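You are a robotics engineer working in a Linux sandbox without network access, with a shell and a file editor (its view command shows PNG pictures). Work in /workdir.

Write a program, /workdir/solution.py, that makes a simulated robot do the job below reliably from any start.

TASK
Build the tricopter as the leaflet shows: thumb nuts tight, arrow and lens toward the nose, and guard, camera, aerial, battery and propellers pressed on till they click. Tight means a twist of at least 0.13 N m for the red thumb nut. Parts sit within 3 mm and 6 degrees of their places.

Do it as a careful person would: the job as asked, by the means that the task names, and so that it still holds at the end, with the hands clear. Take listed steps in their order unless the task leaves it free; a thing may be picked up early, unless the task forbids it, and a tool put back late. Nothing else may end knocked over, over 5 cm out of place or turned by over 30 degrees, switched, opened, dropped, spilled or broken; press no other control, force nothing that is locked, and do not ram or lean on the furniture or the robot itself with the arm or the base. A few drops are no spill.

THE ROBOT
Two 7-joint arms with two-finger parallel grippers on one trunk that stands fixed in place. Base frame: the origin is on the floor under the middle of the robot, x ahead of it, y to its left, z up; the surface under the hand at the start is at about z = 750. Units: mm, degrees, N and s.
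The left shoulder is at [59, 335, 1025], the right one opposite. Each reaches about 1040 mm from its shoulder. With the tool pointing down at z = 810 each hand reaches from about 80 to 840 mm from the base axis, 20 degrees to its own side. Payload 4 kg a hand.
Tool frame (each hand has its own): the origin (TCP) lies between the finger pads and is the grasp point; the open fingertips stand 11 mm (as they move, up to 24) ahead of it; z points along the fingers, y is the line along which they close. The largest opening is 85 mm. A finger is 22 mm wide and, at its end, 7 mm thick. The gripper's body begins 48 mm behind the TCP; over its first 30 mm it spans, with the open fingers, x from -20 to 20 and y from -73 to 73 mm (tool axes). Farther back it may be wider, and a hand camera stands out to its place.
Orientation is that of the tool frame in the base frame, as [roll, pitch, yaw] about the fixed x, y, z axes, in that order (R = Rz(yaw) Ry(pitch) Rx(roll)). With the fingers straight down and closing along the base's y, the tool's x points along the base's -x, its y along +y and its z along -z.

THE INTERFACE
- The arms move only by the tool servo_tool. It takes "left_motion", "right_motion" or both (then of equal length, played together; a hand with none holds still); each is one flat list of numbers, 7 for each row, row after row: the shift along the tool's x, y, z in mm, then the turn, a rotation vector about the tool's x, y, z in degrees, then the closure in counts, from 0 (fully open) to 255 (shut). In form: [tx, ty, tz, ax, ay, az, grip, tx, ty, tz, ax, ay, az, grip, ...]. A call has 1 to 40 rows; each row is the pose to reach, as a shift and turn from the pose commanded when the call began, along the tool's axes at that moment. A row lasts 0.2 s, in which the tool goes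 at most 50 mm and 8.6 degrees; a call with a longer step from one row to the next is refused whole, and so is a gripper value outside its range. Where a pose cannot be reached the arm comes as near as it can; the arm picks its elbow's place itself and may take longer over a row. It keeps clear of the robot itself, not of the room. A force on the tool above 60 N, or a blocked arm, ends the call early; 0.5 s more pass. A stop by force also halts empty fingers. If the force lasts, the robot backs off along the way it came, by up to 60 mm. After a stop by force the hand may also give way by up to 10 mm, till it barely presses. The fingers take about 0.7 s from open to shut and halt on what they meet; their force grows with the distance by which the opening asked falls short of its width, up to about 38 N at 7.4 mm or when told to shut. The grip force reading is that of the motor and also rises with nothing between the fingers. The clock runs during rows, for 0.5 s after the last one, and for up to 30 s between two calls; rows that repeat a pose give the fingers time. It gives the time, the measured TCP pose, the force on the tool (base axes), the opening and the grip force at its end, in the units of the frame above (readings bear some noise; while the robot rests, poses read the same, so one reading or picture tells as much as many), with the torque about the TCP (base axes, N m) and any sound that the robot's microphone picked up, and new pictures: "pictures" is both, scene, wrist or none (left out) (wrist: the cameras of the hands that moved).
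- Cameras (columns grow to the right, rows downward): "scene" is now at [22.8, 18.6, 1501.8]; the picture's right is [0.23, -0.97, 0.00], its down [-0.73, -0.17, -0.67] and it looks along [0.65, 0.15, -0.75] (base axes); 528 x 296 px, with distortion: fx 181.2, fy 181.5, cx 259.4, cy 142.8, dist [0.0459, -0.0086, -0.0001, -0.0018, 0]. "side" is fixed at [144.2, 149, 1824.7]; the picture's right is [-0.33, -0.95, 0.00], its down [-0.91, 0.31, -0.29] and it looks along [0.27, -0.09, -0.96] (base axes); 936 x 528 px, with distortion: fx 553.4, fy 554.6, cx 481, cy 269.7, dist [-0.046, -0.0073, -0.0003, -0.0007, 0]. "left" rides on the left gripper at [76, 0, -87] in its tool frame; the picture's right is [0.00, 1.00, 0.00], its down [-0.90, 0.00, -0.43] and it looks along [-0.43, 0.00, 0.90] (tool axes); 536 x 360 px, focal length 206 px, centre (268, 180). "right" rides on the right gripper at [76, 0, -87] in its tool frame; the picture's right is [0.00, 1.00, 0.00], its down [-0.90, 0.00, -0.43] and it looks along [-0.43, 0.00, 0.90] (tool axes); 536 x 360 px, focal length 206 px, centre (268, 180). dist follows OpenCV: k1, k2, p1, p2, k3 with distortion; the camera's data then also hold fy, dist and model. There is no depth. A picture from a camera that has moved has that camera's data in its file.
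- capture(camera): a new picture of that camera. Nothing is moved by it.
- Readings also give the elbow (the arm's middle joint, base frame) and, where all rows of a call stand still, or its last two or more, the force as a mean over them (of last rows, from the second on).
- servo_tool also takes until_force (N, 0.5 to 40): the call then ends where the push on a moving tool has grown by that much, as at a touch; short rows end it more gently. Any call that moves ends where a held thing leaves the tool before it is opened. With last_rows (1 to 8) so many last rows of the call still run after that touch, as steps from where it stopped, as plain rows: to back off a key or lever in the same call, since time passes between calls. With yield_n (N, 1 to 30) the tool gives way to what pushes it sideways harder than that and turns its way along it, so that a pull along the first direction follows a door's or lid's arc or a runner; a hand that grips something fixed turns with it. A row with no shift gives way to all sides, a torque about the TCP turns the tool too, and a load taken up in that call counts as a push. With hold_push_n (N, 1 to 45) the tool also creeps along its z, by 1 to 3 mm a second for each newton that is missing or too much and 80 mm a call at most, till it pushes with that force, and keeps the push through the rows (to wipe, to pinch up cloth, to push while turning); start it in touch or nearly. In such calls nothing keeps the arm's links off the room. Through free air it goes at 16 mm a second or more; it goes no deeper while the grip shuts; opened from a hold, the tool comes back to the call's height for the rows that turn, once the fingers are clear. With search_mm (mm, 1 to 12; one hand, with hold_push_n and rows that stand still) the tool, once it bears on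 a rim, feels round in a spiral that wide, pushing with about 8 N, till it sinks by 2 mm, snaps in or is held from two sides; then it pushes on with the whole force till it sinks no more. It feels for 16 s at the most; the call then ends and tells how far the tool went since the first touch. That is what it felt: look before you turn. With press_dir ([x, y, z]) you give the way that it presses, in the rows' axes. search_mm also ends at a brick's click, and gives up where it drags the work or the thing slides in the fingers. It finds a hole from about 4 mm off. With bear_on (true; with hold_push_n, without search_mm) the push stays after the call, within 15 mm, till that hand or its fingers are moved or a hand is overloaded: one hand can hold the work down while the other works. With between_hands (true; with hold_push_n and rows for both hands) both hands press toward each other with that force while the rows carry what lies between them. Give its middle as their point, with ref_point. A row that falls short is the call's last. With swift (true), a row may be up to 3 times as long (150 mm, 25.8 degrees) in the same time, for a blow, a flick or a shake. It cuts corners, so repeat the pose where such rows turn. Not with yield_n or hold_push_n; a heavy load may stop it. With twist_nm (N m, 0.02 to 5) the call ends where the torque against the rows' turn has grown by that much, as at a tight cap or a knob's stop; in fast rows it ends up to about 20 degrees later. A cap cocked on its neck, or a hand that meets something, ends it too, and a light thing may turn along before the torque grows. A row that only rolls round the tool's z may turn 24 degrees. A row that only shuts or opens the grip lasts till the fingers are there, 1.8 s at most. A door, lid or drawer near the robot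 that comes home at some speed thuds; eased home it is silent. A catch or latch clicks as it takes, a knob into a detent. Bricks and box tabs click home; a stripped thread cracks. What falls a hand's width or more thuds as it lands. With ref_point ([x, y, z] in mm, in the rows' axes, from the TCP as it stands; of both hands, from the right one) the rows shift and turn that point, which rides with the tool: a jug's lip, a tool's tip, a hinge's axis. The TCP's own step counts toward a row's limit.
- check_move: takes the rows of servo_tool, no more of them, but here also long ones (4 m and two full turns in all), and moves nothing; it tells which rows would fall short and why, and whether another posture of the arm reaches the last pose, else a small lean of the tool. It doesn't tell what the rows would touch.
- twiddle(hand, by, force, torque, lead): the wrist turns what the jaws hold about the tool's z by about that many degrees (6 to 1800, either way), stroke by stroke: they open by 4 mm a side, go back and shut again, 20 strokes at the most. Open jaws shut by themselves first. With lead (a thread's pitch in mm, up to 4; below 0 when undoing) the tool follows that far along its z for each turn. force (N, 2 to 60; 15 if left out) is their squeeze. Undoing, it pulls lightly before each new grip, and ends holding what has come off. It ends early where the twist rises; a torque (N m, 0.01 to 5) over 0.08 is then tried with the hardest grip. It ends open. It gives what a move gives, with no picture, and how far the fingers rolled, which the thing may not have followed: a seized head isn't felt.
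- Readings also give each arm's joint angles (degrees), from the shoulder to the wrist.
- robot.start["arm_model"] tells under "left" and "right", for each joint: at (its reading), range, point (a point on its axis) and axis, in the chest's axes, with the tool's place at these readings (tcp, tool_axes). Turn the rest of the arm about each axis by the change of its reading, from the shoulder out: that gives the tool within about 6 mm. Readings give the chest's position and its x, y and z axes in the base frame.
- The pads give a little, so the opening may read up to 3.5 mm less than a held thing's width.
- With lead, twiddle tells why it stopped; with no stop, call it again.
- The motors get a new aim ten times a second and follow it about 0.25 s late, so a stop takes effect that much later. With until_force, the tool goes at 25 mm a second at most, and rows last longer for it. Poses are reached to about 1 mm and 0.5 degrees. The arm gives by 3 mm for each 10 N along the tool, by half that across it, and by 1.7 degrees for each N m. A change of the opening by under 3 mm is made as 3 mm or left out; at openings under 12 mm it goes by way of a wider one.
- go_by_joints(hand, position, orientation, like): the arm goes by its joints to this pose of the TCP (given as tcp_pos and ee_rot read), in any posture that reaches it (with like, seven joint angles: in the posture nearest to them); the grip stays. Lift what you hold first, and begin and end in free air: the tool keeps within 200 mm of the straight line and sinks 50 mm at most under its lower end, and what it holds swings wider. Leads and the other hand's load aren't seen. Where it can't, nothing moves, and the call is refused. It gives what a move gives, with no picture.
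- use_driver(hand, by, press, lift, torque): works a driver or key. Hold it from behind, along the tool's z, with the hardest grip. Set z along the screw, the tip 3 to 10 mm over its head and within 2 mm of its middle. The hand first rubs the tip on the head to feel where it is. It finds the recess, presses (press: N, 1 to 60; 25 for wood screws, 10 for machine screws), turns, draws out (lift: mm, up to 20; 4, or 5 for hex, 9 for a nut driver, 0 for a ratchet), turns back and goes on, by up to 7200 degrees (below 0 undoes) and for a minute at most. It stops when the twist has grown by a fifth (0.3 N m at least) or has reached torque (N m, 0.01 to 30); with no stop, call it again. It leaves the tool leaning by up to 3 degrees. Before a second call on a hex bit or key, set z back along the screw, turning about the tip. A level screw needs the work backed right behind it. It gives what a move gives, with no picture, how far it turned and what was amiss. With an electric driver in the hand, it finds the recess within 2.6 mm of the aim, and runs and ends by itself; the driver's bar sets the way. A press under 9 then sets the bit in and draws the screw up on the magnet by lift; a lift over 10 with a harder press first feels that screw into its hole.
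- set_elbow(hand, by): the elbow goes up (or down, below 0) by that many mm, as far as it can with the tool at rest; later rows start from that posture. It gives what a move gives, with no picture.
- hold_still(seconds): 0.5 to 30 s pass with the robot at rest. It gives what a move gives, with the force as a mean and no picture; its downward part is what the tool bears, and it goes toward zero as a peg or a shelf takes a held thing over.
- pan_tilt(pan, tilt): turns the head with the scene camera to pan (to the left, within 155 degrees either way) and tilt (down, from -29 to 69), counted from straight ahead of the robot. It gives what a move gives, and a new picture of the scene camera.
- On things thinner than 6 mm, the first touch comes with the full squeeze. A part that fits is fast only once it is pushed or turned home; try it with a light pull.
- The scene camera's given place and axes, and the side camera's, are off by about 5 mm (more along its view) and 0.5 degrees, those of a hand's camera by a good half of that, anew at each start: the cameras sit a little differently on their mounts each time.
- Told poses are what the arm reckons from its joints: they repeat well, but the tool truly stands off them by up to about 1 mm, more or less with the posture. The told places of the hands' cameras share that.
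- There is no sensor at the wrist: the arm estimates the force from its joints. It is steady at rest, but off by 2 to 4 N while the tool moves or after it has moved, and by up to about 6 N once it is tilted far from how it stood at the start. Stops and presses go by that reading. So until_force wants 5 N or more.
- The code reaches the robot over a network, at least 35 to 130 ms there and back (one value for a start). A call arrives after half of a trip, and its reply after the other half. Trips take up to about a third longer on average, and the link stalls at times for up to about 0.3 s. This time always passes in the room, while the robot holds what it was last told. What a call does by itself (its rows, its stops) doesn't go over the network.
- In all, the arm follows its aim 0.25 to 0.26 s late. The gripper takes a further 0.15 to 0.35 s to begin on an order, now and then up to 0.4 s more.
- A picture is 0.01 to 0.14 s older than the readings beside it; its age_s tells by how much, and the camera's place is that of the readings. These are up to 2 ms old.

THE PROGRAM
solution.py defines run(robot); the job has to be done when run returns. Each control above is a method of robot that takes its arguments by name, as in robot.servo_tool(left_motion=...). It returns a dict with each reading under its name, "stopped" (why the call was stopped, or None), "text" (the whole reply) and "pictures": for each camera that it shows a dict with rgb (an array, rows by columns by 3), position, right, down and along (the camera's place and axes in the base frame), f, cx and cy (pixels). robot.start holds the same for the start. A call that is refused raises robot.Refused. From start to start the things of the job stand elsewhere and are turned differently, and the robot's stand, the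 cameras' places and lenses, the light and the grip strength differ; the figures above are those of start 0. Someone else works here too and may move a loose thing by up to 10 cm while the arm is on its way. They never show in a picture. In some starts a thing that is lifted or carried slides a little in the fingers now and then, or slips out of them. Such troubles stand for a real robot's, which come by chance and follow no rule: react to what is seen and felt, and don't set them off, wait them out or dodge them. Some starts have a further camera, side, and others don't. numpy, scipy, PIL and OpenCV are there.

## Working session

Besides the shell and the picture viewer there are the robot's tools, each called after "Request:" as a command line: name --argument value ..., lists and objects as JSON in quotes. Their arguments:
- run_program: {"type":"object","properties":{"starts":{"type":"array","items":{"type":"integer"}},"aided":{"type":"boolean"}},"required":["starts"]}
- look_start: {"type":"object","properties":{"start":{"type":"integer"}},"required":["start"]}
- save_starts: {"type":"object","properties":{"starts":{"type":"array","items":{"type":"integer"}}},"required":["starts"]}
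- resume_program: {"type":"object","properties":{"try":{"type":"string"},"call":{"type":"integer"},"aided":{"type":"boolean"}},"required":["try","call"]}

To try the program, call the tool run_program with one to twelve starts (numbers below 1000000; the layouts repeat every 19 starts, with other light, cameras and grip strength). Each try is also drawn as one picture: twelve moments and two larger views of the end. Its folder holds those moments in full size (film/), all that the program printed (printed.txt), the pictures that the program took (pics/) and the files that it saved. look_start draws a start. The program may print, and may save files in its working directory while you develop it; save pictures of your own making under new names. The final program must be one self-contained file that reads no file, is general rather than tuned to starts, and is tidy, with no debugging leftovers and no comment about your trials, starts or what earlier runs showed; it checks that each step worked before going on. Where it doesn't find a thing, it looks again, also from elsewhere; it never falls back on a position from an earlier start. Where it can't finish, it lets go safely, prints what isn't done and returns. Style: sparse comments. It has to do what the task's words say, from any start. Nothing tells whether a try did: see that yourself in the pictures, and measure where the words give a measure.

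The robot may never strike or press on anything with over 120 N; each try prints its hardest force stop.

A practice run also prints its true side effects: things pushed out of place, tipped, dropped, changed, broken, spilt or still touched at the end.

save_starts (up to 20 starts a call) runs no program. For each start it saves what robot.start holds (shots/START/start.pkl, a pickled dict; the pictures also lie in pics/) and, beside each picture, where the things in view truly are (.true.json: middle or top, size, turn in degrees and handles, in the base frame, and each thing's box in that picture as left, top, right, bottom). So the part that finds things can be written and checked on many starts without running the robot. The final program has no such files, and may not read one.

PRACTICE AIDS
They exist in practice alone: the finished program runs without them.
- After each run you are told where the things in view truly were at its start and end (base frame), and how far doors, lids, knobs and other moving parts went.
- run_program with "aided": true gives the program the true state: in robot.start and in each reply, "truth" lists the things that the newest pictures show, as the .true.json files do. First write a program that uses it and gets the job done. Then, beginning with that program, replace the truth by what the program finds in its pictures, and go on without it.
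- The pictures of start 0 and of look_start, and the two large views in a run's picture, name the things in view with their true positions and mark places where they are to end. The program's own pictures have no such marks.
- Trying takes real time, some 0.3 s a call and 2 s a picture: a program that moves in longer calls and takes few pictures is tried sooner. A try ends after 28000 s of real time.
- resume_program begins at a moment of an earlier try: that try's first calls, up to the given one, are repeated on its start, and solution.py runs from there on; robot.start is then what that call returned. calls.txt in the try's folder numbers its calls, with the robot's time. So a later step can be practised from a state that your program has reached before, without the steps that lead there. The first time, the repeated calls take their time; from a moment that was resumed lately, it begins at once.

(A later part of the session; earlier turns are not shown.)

View /tmp/a.png

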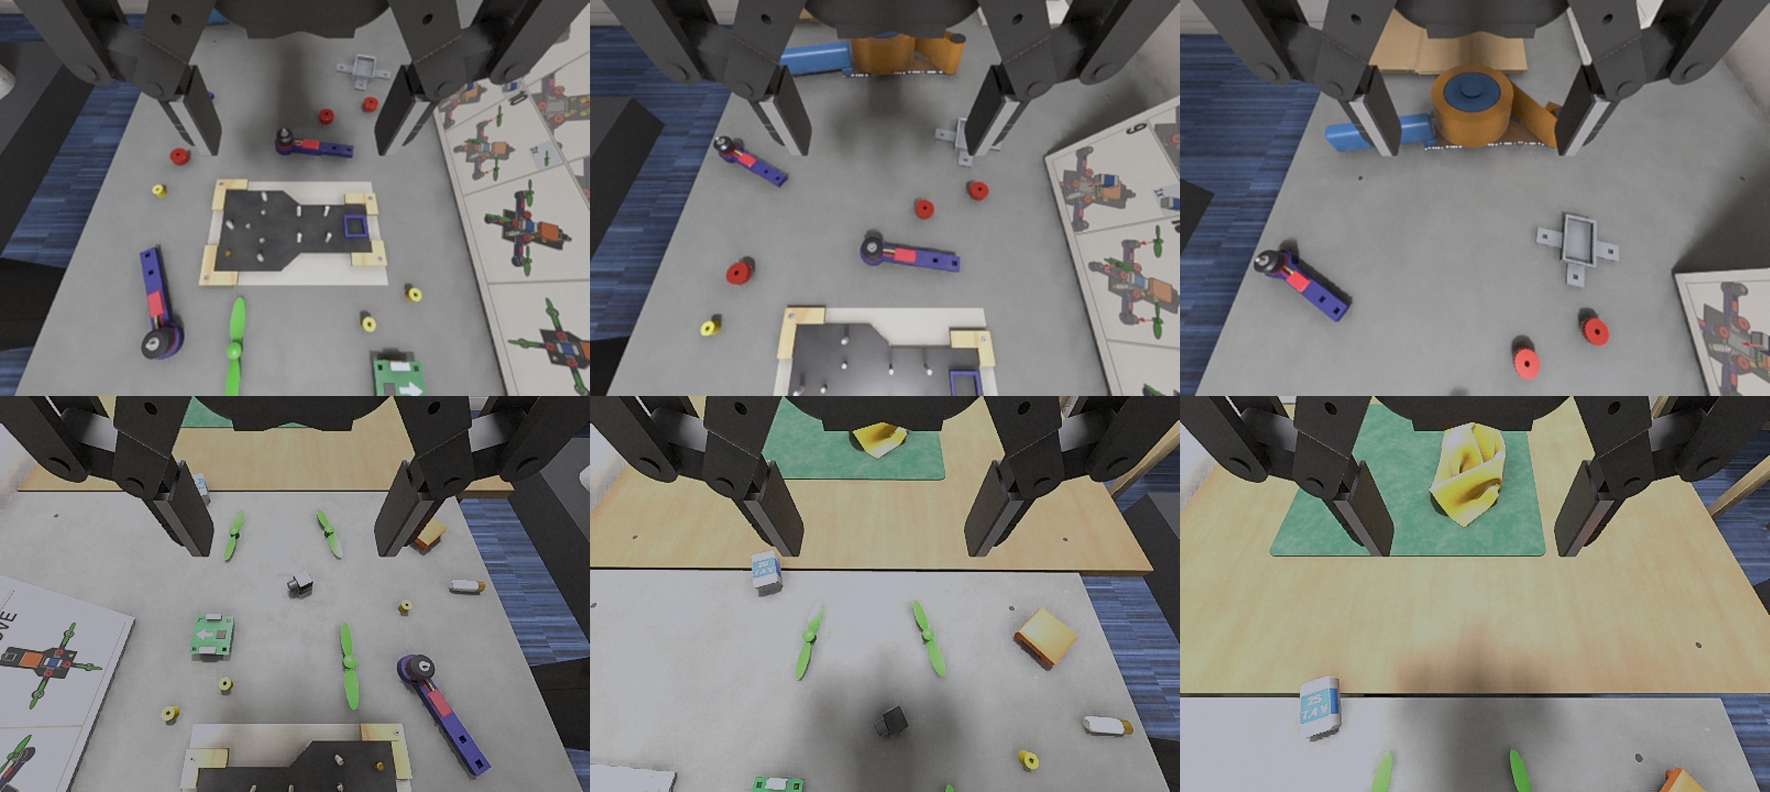

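```bash
cd /workdir; ls; wc -l src/*; cat build.sh; cat devopts.py; cat hooks.py
```

```text
ba0.py
ba1.py
build.sh
cal0.pkl
cal0_left.npy
cal1.pkl
dev.py
devopts.py
exp.py
exp_survey.py
found.pkl
fr.py
fr2.py
gr.py
gr2.py
hooks.py
jaws.pkl
lg.sh
lib0.py
ls_truth.py
mont.py
mount0.pkl
nuts.py
pics
pm.py
runs
shots
solution.py
src
src_v1
start0
sv.pkl
t1.py
t10.py
t11.py
t12.py
t13.py
t14.py
t15.py
t16.py
t2.py
t3.py
t4.py
t5.py
t6.py
t7.py
t8.py
t9.py
tq.py
truth.txt
util.py
vm.py
   95 src/a_geom.py
  118 src/b_shape.py
  296 src/c_parts.py
  203 src/d_vision.py
  186 src/e_search.py
  153 src/f_hand.py
  219 src/g_plan.py
  161 src/h_bench.py
  393 src/i_job.py
 1824 total
#!/bin/sh
cd /workdir
if [ "$1" = final ]; then cat src/[a-z]_*.py | grep -v '#DEV$' > solution.py
elif [ "$1" = exp ]; then cat src/[a-z]_*.py exp.py hooks.py > solution.py
else cat src/[a-z]_*.py hooks.py > solution.py; fi
python -c "import ast;ast.parse(open('solution.py').read())" && wc -l solution.py
OPT=dict(until=99,dump=1,call=83);OPT['from']='016_start19'


import pickle, glob, os, time, sys, traceback
np.set_printoptions(legacy='1.25', precision=2, suppress=True, linewidth=200)
_S = dict(t=0, n=0, calls=0, job=None, t0=time.time())
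exec(open('/workdir/devopts.py').read())
def LOG(*a):
    with open('log.txt', 'a') as f: print(f"[{_S['calls']} {_S['t']:.0f}s]", *a, file=f)
def SAY(hand):
    return ' | '.join(l[:260] for l in hand.reply['text'].split('\n') if not l.startswith(('left_', 'right_', 'chest', 'head', 't:', 'left joints', 'right joints', 'stopped')))[:700]
def SHOW(tag, view, items, others=()):
    sc = 3
    raw = cv2.resize((np.clip(view.rgb / 2, 0, 1) ** 0.7 * 255).astype(np.uint8)[:, :, ::-1], None, fx=sc, fy=sc, interpolation=cv2.INTER_CUBIC)
    for shape, T in items:
        P, px, n, inks = outline_in(view, shape, T, list(others) + [(s, U, 1) for s, U in items if s is not shape])
        if not len(P): continue
        off, m = find_edges(view, px, n, inks, 1.5)
        for p, o, mm in zip(px, off, m):
            cv2.circle(raw, tuple(np.rint(((p + 0.5) * sc - 0.5) * 16).astype(int)), 14, (0, 255, 0) if mm > 0.2 and abs(o) < 0.8 else (255, 0, 255), -1, cv2.LINE_AA, 4)
    c = view.project(apply(items[-1][1], items[-1][0].centre)); c = np.clip((c + 0.5) * sc, 0, view.size * sc)
    im = np.ascontiguousarray(cv2.getRectSubPix(raw, (600, 480), tuple(np.rint(c) - 0.5))[::-1, ::-1])
    _S['n'] += 1; name = f"v{_S['n']:03d}_{_S['calls']}_{tag}"
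    cv2.putText(im, name, (3, 16), 0, 0.6, (0, 255, 255), 1); cv2.imwrite(name + '.jpg', im)
    if OPT.get('dump'):
        pickle.dump(dict(rgb=np.float16(view.rgb), camera=view.camera, lens=view.lens, blockers=[(_name(s), T, m) for s, T, m in view.blockers],
                         items=[(_name(s), T) for s, T in items], others=[(_name(s), T, m) for s, T, m in others]), open(name + '.pkl', 'wb'))
def _name(s):
    for k in (FRAME, BLOCK, *KINDS):
        if k.shape is s: return k.name
    if s is LEAFLET: return 'leaflet'
    if len(s.solids) == 11: return float(round(2 * s.solids[0][:, 1].__abs__().min() * 2) / 2)
    return 'frame'
_SEATS = [s for st in STEPS for s in st]
def CHECKPOINT(job):
    st = dict(frame=job.frame, leaflet=job.leaflet, surveys=job.surveys, unknown=np.packbits(job.unknown), calls=_S['calls'],
              parts=[(p.kind.name, p.T, p.seat and p.seat.name, {k: v for k, v in vars(p).items() if k not in ('kind', 'T', 'seat')}) for p in job.parts],
              hands=[(h.mount, h.grip, h.shoulder, h.frame) for h in job.hands])
    key = '%.1f_%.0f_%.0f' % (_S['t'], *_S.get('key', (0, 0)))
    pickle.dump(st, open(f'state_{key}.pkl', 'wb')); LOG('CHECKPOINT', sum(bool(p.seat) for p in job.parts), 'real', round(time.time() - _S['t0']))
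    if sum(bool(p.seat) for p in job.parts) >= OPT.get('until', 99) or time.time() - _S['t0'] > OPT.get('limit', 7200) or os.path.exists('/workdir/STOP'): raise SystemExit
def RESUME(job):
    r = job.robot.start
    if r['t'] > 0:
        _S['t'] = r['t']
        fs = [f for f in glob.glob('/workdir/runs/%s/state_*.pkl' % OPT['from'])]
        f = min(fs, key=lambda f: abs(float(os.path.basename(f).split('_')[1]) - r['t']) if 'call' not in OPT else abs(pickle.load(open(f, 'rb'))['calls'] - OPT['call']))
        st = pickle.load(open(f, 'rb')); _S['calls'] = st['calls']; LOG('resumed', f, r['t'])
        job.frame, job.leaflet, job.surveys = st['frame'], st['leaflet'], st.get('surveys', 1)
        job.parts += [Part(BLOCK, T) for T in st.get('blocks', [])]
        job.unknown = np.unpackbits(st['unknown'])[:np.prod(Relief.SIZE)].reshape(Relief.SIZE) > 0
        for k, T, seat, extra in st['parts']:
            p = Part(next(x for x in (BLOCK, *KINDS) if x.name == k), T); p.seat = seat and next(s for s in _SEATS if s.name == seat); vars(p).update(extra); job.parts.append(p)
            if 'blocks' in st and p.seat: p.T[2, 3] = job.frame[2, 3] + p.seat.T[2, 3]
        for h, v in zip(job.hands, st['hands']): h.mount, h.grip, h.shoulder, h.frame = (*v, job.frame)[:4]
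    return job
class _Robot:
    def __init__(s, r):
        s.r = r; s.Refused = r.Refused; s.start = dict(r.start)
        if 'arm_model' not in s.start:
            s0 = pickle.load(open('/workdir/shots/0/start.pkl', 'rb'))
            for k in ('arm_model', 'chest position', 'chest axes'): s.start.setdefault(k, s0[k])
    def __getattr__(s, n):
        def call(**kw):
            out = getattr(s.r, n)(**kw); _S['calls'] += 1; _S['t'] = out.get('t', _S['t'])
            with open('replies.txt', 'a') as f: print('==', _S['calls'], n, {k: (len(v) // 7 if k.endswith('motion') else v) for k, v in kw.items()}, '\n' + out['text'], file=f)
            return out
        return call
_run = run
def run(robot):
    try: _run(_Robot(robot))
    except SystemExit: pass
    except Exception: LOG(traceback.format_exc()); print(traceback.format_exc()[-600:])
```

```bash
cd /workdir; cat src/i_job.py
```

```text
# ---------------------------------------------------------------- handling

AS_TAKEN, FIRM, FREE = (1.5, 0.3, 0.3, 0.3, 0.3, 0.5), (0.4, 0.3, 0.5, 0.3, 0.4, 0.5), (2, 0.5, 5, 2, 10, 2)
PITCH, THREAD = 0.8, 2150  # of the studs: mm a turn, and degrees from the tip to the plate


class Handling(Bench):
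    """Taking parts, setting them down and putting them on the frame."""

    def filled(self, seat):
        return next((part for part in self.parts if part.seat is seat), None)

    def arm_under(self, seat):
        return self.filled(min(STEPS[0], key=lambda other: abs(wrap(yaw_of(other.T) - yaw_of(seat.T)))))

    def place_of(self, seat):
        """Where the part belongs; a propeller goes by its motor arm."""
        arm = seat.kind is PROPELLER and self.arm_under(seat)
        return arm.T @ inv(arm.seat.T) @ seat.T if arm else self.frame @ seat.T

    def to_come(self, before=None):
        """The parts that are yet to be fitted (ahead of the step with that seat), as things in their places."""
        steps = itertools.takewhile(lambda step: not any(seat is before for seat in step), STEPS)
        return [(seat.kind.shape, self.place_of(seat), 1.0) for step in steps for seat in step if not self.filled(seat)]

    def fetch(self, part, move):
        """Take the part; False if a close look shows that it calls for a new plan."""
        hand, before = move.hand, part.T
        LOG('fetch', part.kind.name, hand.name, 'cost', round(move.cost, 1), 'tip', apply(move.grasp, [0, 0, finger_reach(move.width)]), 'at', part.T[:3, 3])  #DEV
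        hand.aim_fingers(move.width + 8)
        self.travel(hand, shifted(move.start @ move.grasp, Z * HOVER), look=True)
        if not self.relocate(part, hand.view()):
            return False
        part.T = part.T @ inv(before) @ move.start
        goal = part.T @ move.grasp
        if not (hand.go(shifted(goal, Z * (HOVER - 8)), 8, rest=0) and hand.go(goal, 5, until_force=9)):
            hand.go(shifted(goal, Z * HOVER))
            raise Trouble(f'the fingers met something by the {part.kind.name}')
        hand.set_fingers(0, look=True)
        LOG(' shut: op', hand.opening, 'of', move.width, 'err', hand.T[:3, 3] - goal[:3, 3], 'f', hand.force, hand.reply[hand.name + '_gripper_force'])  #DEV
        if not hand.has(move.width):
            self.let_go(hand, move.width + 8)
            raise Lost(f'missed the {part.kind.name}', part)
        view = hand.view(np.eye(4))
        held = inv(hand.T) @ part.T
        fit = refine(part.kind.shape, held, [view], AS_TAKEN)
        LOG(' taken', round(fit.edges, 2), round(fit.colour, 2), fit.count, drift_of(fit.T, held))  #DEV
        SHOW('taken', view, [(part.kind.shape, fit.T)])  #DEV
        hand.load, hand.held = part, toward(held, fit)
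        return True

    def check_hold(self, hand):
        """See that the part still sits in the fingers as it did."""
        shape, view = hand.load.kind.shape, hand.view(np.eye(4))
        pad = pose(Z * (finger_reach(hand.opening) - 4))
        tipped = [pad @ pose(rotation=turn(Y * pitch)) @ inv(pad) @ hand.held for pitch in range(-40, 41, 4)]
        firm = refine(shape, hand.held, [view], FIRM)
        starts = [hand.held, *scan(view, shape, tipped, 14, axes=[Z])]
        free = max((refine(shape, T, [view], FREE) for T in starts), key=lambda fit: fit.edges)
        LOG(' hold', round(firm.edges, 2), firm.count, drift_of(firm.T, hand.held), 'free', round(free.edges, 2), drift_of(free.T, hand.held), 'op', hand.opening)  #DEV
        slid = free.edges > max(firm.edges + 0.12, 0.5) and free.count > 0.7 * firm.count
        SHOW('hold', view, [(shape, (free if slid else firm).T)])  #DEV
        before, hand.held = hand.held, free.T if slid else toward(hand.held, firm)
        hand.load.T = hand.T @ hand.held
        if slid and not alike(hand.load.kind, before, hand.held, 1.5, 3):
            raise Slid(f'the {hand.load.kind.name} slid in the fingers')

    def let_go(self, hand, opening):
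        hand.load = None
        hand.set_fingers(opening)
        hand.rise(HOVER, 8, look=True)

    def set_down(self, hand, T):
        """Carry the held part to a free place, and leave it there."""
        part = hand.load
        self.travel(hand, shifted(T @ inv(hand.held), Z * 20), look=True)
        with contextlib.suppress(Slid):
            self.check_hold(hand)
        hand.go(shifted(T @ inv(hand.held), Z * 20), 4)
        hand.go(shifted(T @ inv(hand.held), -Z), 2.5, until_force=7)
        LOG(' set down', part.T[:3, 3] - T[:3, 3], hand.stopped, hand.force)  #DEV
        if part.T[2, 3] > T[2, 3] + 9:
            self.unknown |= norm(grid(*map(np.arange, Relief.SIZE))[..., :2] + Relief.CORNER - T[:2, 3]) < 50
            raise Trouble(f'something lies where the {part.kind.name} was to go')
        self.let_go(hand, hand.opening + 8)
        part.T = T
        self.relocate(part, hand.view())

    def put_down(self, hand):
        """Set the held part down as it best goes from the way it is held."""
        part, options = hand.load, []
        kind, relief = part.kind, self.relief(part, more=self.to_come())
        rest = max(kind.table_rests, key=lambda rest: rest[2, :3] @ part.T[2, :3])
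        level = flat(0, 0, TABLE, yaw_of(part.T @ inv(rest))) @ rest
        points = np.r_[hand_points(round(hand.opening)), hand_points(round(hand.opening) + 8)]
        for spot, yaw in itertools.product(free_spots(relief, self.unknown, kind, part.T[:3, 3]), range(0, 360, 45)):
            T = flat(0, 0, 0, yaw) @ level
            T = shifted(T, (spot - apply(T, kind.shape.centre)) * (X + Y))
            tool = T @ inv(hand.held)
            cost = hand.strain(tool) + min(9, relief.cost(apply(shifted(tool, 3 * Z), points)))
            options.append((cost + abs(wrap(yaw)) / 300 + norm(spot - part.T[:3, 3]) / 300, T))
        self.set_down(hand, min(options, key=lambda option: option[0])[1])

    def locate(self, hand, seat):
        """Fit what is built so far, or the motor arm that a propeller goes on, to the hand's view."""
        view = hand.view()
        if seat.kind is PROPELLER:
            arm = self.arm_under(seat)
            fit = refine(ARM.shape, arm.T, [view], (1, 1, 0.5, 0.2, 0.2, 1), self.things(arm))
            LOG(' arm', round(fit.edges, 2), fit.count, drift_of(fit.T, arm.T), fit.spread)  #DEV
            SHOW('arm', view, [(ARM.shape, fit.T), (seat.kind.shape, hand.load.T)], self.things(arm, hand.load))  #DEV
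            arm.T = toward(arm.T, fit)
            return
        built, firm = Shape(), [part for part in self.parts if part.seat and part.kind not in (ARM, PROPELLER)]
        built.add(FRAME.shape, np.eye(4))
        for part in firm:
            built.add(part.kind.shape, inv(self.frame) @ part.T)
        fit = refine(built.done(), self.frame, [view], (1, 1, 0.5, 0.2, 0.2, 0.7), self.things(*firm)[1:],
                     (3, 2, 1.5, 1.5), flat(*self.frame[:2, 3], TABLE, yaw_of(self.frame)))
        LOG(' frame', round(fit.edges, 2), fit.count, drift_of(fit.T, self.frame), fit.spread[[0, 1, 2, 5]])  #DEV
        SHOW('frame', view, [(built, fit.T), (seat.kind.shape, hand.load.T)], self.things(hand.load, *firm)[1:])  #DEV
        T = toward(self.frame, fit)
        hand.frame = flat(*T[:3, 3], yaw_of(T))
        self.move_frame(hand.frame)

    def line_up(self, hand, seat, spin):
        """Bring the held part right over its seat; gives the tool's pose with the part home."""
        for _ in range(3):
            self.check_hold(hand)
            self.locate(hand, seat)
            home = self.place_of(seat) @ spin @ inv(hand.held)
            over = shifted(home, Z * (seat.entry + 12))
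            LOG(' off', over[:3, 3] - hand.T[:3, 3], turn_of(over @ inv(hand.T)))  #DEV
            if hand.is_at(over, 1.0, 1.0):
                break
            hand.go(over, 3, rest=2, look=True)
        return home

    def insert(self, hand, seat, home):
        """Lower the held part over its pins, feeling for them if need be; whether it went on."""
        allowed = 7.5 if seat.kind is NUT else 3.5 if seat.click else 2.5
        hand.go(shifted(home, Z * (seat.entry + 4)), 4)
        hand.go(shifted(home, Z * -1.5), 1.5, until_force=7)
        LOG(' insert', seat.name, 'err', hand.T[:3, 3] - home[:3, 3], hand.force, (hand.stopped or '')[:60], SAY(hand))  #DEV
        if allowed < hand.T[2, 3] - home[2, 3] < seat.entry + 4:
            hand.play([hand.T] * 8, hold_push_n=8, search_mm=3, press_dir=(-hand.T[2, :3]).tolist())
            LOG(' search', 'err', hand.T[:3, 3] - home[:3, 3], hand.force, (hand.stopped or '')[:90], SAY(hand))  #DEV
            if hand.T[2, 3] - home[2, 3] > allowed:
                hand.go(shifted(hand.T, Z * (home[2, 3] - 1.5 - hand.T[2, 3])), 1.5, until_force=7)
                LOG(' on', 'err', hand.T[:3, 3] - home[:3, 3], hand.force, (hand.stopped or '')[:60], SAY(hand))  #DEV
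        return hand.T[2, 3] - home[2, 3] <= allowed

    def press(self, hand, *forces):
        """Push straight down, with each of the forces in turn, till it clicks."""
        for force in forces:
            if not hand.clicked:
                start, push = hand.T, np.clip(force - hand.force[2], 6, 40)
                hand.rise(-2 - 0.75 * push, 2, until_force=push)
                LOG(' press', force, 'went', hand.T[:3, 3] - start[:3, 3], hand.force, (hand.stopped or '')[:60], SAY(hand), hand.clicked)  #DEV

    def press_on_top(self, hand, part):
        """Press a part home with the shut fingertips."""
        top = apply(part.T, Z * part.kind.shape.corners[:, 2].max())
        tips = pose(top + Z * (finger_reach(0) + 2), pointing(lean_and_yaw(hand.T)[1]))
        hand.aim_fingers(0)
        self.travel(hand, shifted(tips, Z * 15))
        hand.go(shifted(tips, Z * -4), 2, until_force=7)
        self.press(hand, 30, 42)
        hand.rise(HOVER, 8, look=True)

    def screw_down(self, hand, home):
        """Turn the held nut, stroke by stroke, till it has twice held against the hardest grip."""
        width, yaw = hand.opening, lean_and_yaw(hand.T)[1] + 30
        centre, height = (home @ hand.held)[:2, 3], hand.T[2, 3] - home[2, 3]
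        nut, hand.load, turned, firm = hand.load, None, 0, 0
        for sweep in [150] + [180] * 21:
            turned += sweep
            advance = np.clip(height, 0, PITCH * sweep / 360)
            hand.roll(sweep, 20 if turned < THREAD else 7, advance)
            twist, slipped = hand.twist, not hand.has(width)
            LOG('  stroke', turned, 'err', hand.T[:3, 3] - home[:3, 3], 'f', hand.force, 'op', hand.opening, 'j7', hand.joints[6], hand.stopped, SAY(hand))  #DEV
            hand.set_fingers(width + 8)
            LOG('   twist', round(twist - hand.twist, 2))  #DEV
            firm += turned > THREAD - 200 and (slipped or twist - hand.twist > 0.15)
            if firm == 2:
                return
            height -= advance
            hand.roll(-180, 20)
            hand.go(pose((*centre, home[2, 3] + height), pointing(yaw)), 3, rest=0)
            hand.set_fingers(0)
            if not hand.has(width):
                break
        self.let_go(hand, width + 8)
        raise Lost('a thumb nut did not take', nut)

    def sits_well(self, hand, part, play=2.8):
        """Whether the hand's view, or else one from another side, shows the part in its seat."""
        for view in itertools.chain([hand.view()], self.views_around(apply(part.T, part.kind.anchor))):
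            fit = refine(part.kind.shape, part.T, [view], (1, 1, 2, 2, 2, 2), self.things(part))
            LOG(' seated', round(fit.edges, 2), round(fit.colour, 2), fit.count, drift_of(fit.T, part.T), fit.spread[:3])  #DEV
            SHOW('seated', view, [(part.kind.shape, fit.T)], self.things(part))  #DEV
            if fit.edges > 0.45 and fit.count > 20 and alike(part.kind, part.T, fit.T, play, 1.5 * play):
                return True
        return False

    def fit(self, hand, move, seat):
        """Put the held part on its seat and make it fast."""
        part, spin = hand.load, flat(0, 0, 0, yaw_of(inv(self.place_of(seat)) @ move.goal))
        self.move_frame(hand.frame)
        self.travel(hand, shifted(self.place_of(seat) @ spin @ inv(hand.held), Z * (seat.entry + 12)), look=True)
        hand.clicked = False
        for _ in range(3):
            home = self.line_up(hand, seat, spin)
            went_on = self.insert(hand, seat, home)
            if not hand.has(move.width):
                raise Lost(f'the {seat.name} slipped', part)
            if went_on or hand.clicked:
                break
            hand.go(shifted(hand.T, Z * (home[2, 3] + seat.entry + 12 - hand.T[2, 3])), 4, rest=2, look=True)
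        else:
            raise Trouble(f'the {seat.name} does not go on')
        if seat.kind is NUT:
            self.screw_down(hand, home)
        elif seat.click:
            self.press(hand, 25, 36)
        LOG(' done', seat.name, 'err', hand.T[:3, 3] - home[:3, 3], 'clicked', hand.clicked)  #DEV
        self.let_go(hand, move.width + 5)
        part.T, part.seat = self.place_of(seat) @ spin, seat
        there = self.sits_well(hand, part, 6 if seat.click else 2.8)
        if seat.click and there and not hand.clicked:
            self.press_on_top(hand, part)
        if not (hand.clicked if seat.click else there or seat.kind is NUT):
            part.seat = None
            raise Lost(f'the {seat.name} is not home', part)


# ---------------------------------------------------------------- the job

class Job(Handling):
    def source(self, part):
        return Stand(self.hands, part.kind, part.T, self.relief(part), 4)

    def target(self, seat, *without):
        relief = self.relief(*without, more=self.to_come(seat))
        return Stand(self.hands, seat.kind, self.place_of(seat), relief, 2.5, fitting=True)

    def plan(self, source, target, limit=12.0):
        return best_move(self.hands, source, target, [0.3 * hand.is_at(hand.parking, 20, 10) for hand in self.hands],
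                         limit)

    def hemmed_in(self, part):
        """Whether the finished tricopter would leave the fingers too little room to take the part."""
        stand = Stand(self.hands, part.kind, part.T, self.relief(*self.loose(), more=self.to_come()), 4)
        return part.kind is not BLOCK and not best_move(self.hands, stand, stand, (0, 0), 6)

    def in_the_way(self, seat):
        """Loose things that lie where this part is to go, or so near that they could not be taken later."""
        points = apply(self.place_of(seat), part_points(seat.kind))
        points[:, 2] = np.minimum(points[:, 2], TABLE + 6)
        gaps = {part: part.kind.shape.distance(shifted(part.T, Z * (TABLE - part.T[2, 3]) * (part.kind is BOARD)),
                                               points).min() for part in self.loose()}
        return [part for part in sorted(gaps, key=lambda part: (part.kind is BLOCK, gaps[part]))
                if gaps[part] < 4 or seat.kind is ARM and gaps[part] < 35 and self.hemmed_in(part)]

    def plan_rest(self, part, seat):
        """A move to a free spot from which the part can well be taken to its seat; and the cost of the two."""
        kind, best = part.kind, (np.inf, None)
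        source, target = self.source(part), self.target(seat, *self.loose())
        relief = self.relief(part, more=self.to_come())
        fair = 1.5 + 0.5 * source.least + target.least
        for spot, rest in itertools.product(free_spots(relief, self.unknown, kind, part.T[:3, 3]), kind.table_rests):
            for yaw in range(0, kind.period or 1 if rest[2, 2] > 0.9 else 360, 45):
                T = flat(0, 0, TABLE, yaw_of(part.T) + yaw) @ rest
                middle = Stand(self.hands, kind, shifted(T, (spot - apply(T, kind.shape.centre)) * (X + Y)), relief, 4)
                second = best_move(self.hands, middle, target, (0, 0), min(12, best[0]))
                first = second and self.plan(source, middle, min(12, 2 * (best[0] - second.cost)))
                if first:
                    best = 0.5 * first.cost + second.cost, first
                if best[0] < fair:
                    return best
        return best

    def plan_nudge(self, block):
        """The shortest move that takes the block clear; it is not turned."""
        relief, source = self.relief(block, more=self.to_come()), self.source(block)
        for reach, angle in itertools.product(range(10, 41, 5), range(0, 360, 20)):
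            T = shifted(block.T, reach * turn(Z * angle) @ X)
            if relief.cost(apply(shifted(T, Z * 3), part_points(BLOCK))) == 0:
                move = self.plan(source, Stand(self.hands, BLOCK, T, self.relief(block), 4))
                if move:
                    return move
        return None

    def shift(self, part, move):
        if self.fetch(part, move):
            self.set_down(move.hand, move.goal)

    def put_aside(self, part):
        if part.kind is BLOCK:
            move = self.plan_nudge(part)
        else:
            seats = [seat for step in STEPS for seat in step if seat.kind is part.kind and not self.filled(seat)]
            _, move = self.plan_rest(part, seats[0])
        if not move:
            raise Trouble(f'no way to move the {part.kind.name} aside')
        self.shift(part, move)

    def advance(self, seats):
        """One move toward filling the seats: fit a part, or first put one where it is better placed."""
        kind, options = seats[0].kind, []
        parts = self.loose(kind)
        if not parts:
            raise Trouble(f'no {kind.name} in sight')
        if kind in (PLATE, BOARD, CAMERA) and not (parts[0].examined or self.examine(parts[0])):
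            raise Trouble(f'the {kind.name} is not where it was')
        sources = [self.source(part) for part in parts]
        for seat in seats:
            blocking = self.in_the_way(seat)
            target = self.target(seat, *blocking)
            for part, source in zip(parts, sources):
                move, others = self.plan(source, target), [other for other in blocking if other is not part]
                options.append(((move.cost if move else 12) + 3 * len(others), move, part, seat, others, target))
        _, move, part, seat, others, target = min(options, key=lambda option: option[0])
        if others:
            return self.put_aside(others[0])
        if not move or move.cost > target.least + 3:
            cost, aside = self.plan_rest(part, seat)
            if aside and (not move or cost + 1.5 < move.cost):
                return self.shift(part, aside)
        if not move:
            raise Trouble(f'no way to take the {kind.name}')
        if self.fetch(part, move):
            self.fit(move.hand, move, seat)

    def free_hands(self):
        for hand in self.hands:
            if hand.load and hand.opening > 1.5:
                self.put_down(hand)
            hand.load = None

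    def recover(self, trouble):
        self.free_hands()
        if not (isinstance(trouble, Slid) or isinstance(trouble, Lost) and self.examine(trouble.part)):
            self.take_stock()

    def fill(self, step):
        """Fit one more part of the step, in spite of troubles; False if they keep coming."""
        seats, trouble, seen = [seat for seat in step if not self.filled(seat)], None, collections.Counter()
        for _ in range(16):
            try:
                if trouble or not self.parts:
                    self.recover(trouble)
                CHECKPOINT(self)  #DEV
                trouble = None
                self.advance(seats)
            except Trouble as new:
                trouble = new
                seen[str(trouble)] += 1
                print(trouble)
                LOG('TROUBLE', type(trouble).__name__, trouble)  #DEV
            if any(map(self.filled, seats)):
                return True
            if seen[str(trouble)] > 3:
                break
        return False

    def build(self):
        for step in STEPS:
            while not all(map(self.filled, step)):
                if not self.fill(step):
                    return

    def withdraw(self):
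        """Let go of whatever is held, and take the hands clear."""
        for _ in range(3):
            with contextlib.suppress(Trouble):
                self.free_hands()
                for hand in self.hands:
                    self.cross(hand, hand.parking)
                return


def run(robot):
    job = Job(robot)
    job = RESUME(job)  #DEV
    try:
        job.build()
    finally:
        job.withdraw()
        missing = [seat.name for step in STEPS for seat in step if not job.filled(seat)]
        print('not done: ' + ', '.join(missing) if missing else 'the tricopter is built')
```

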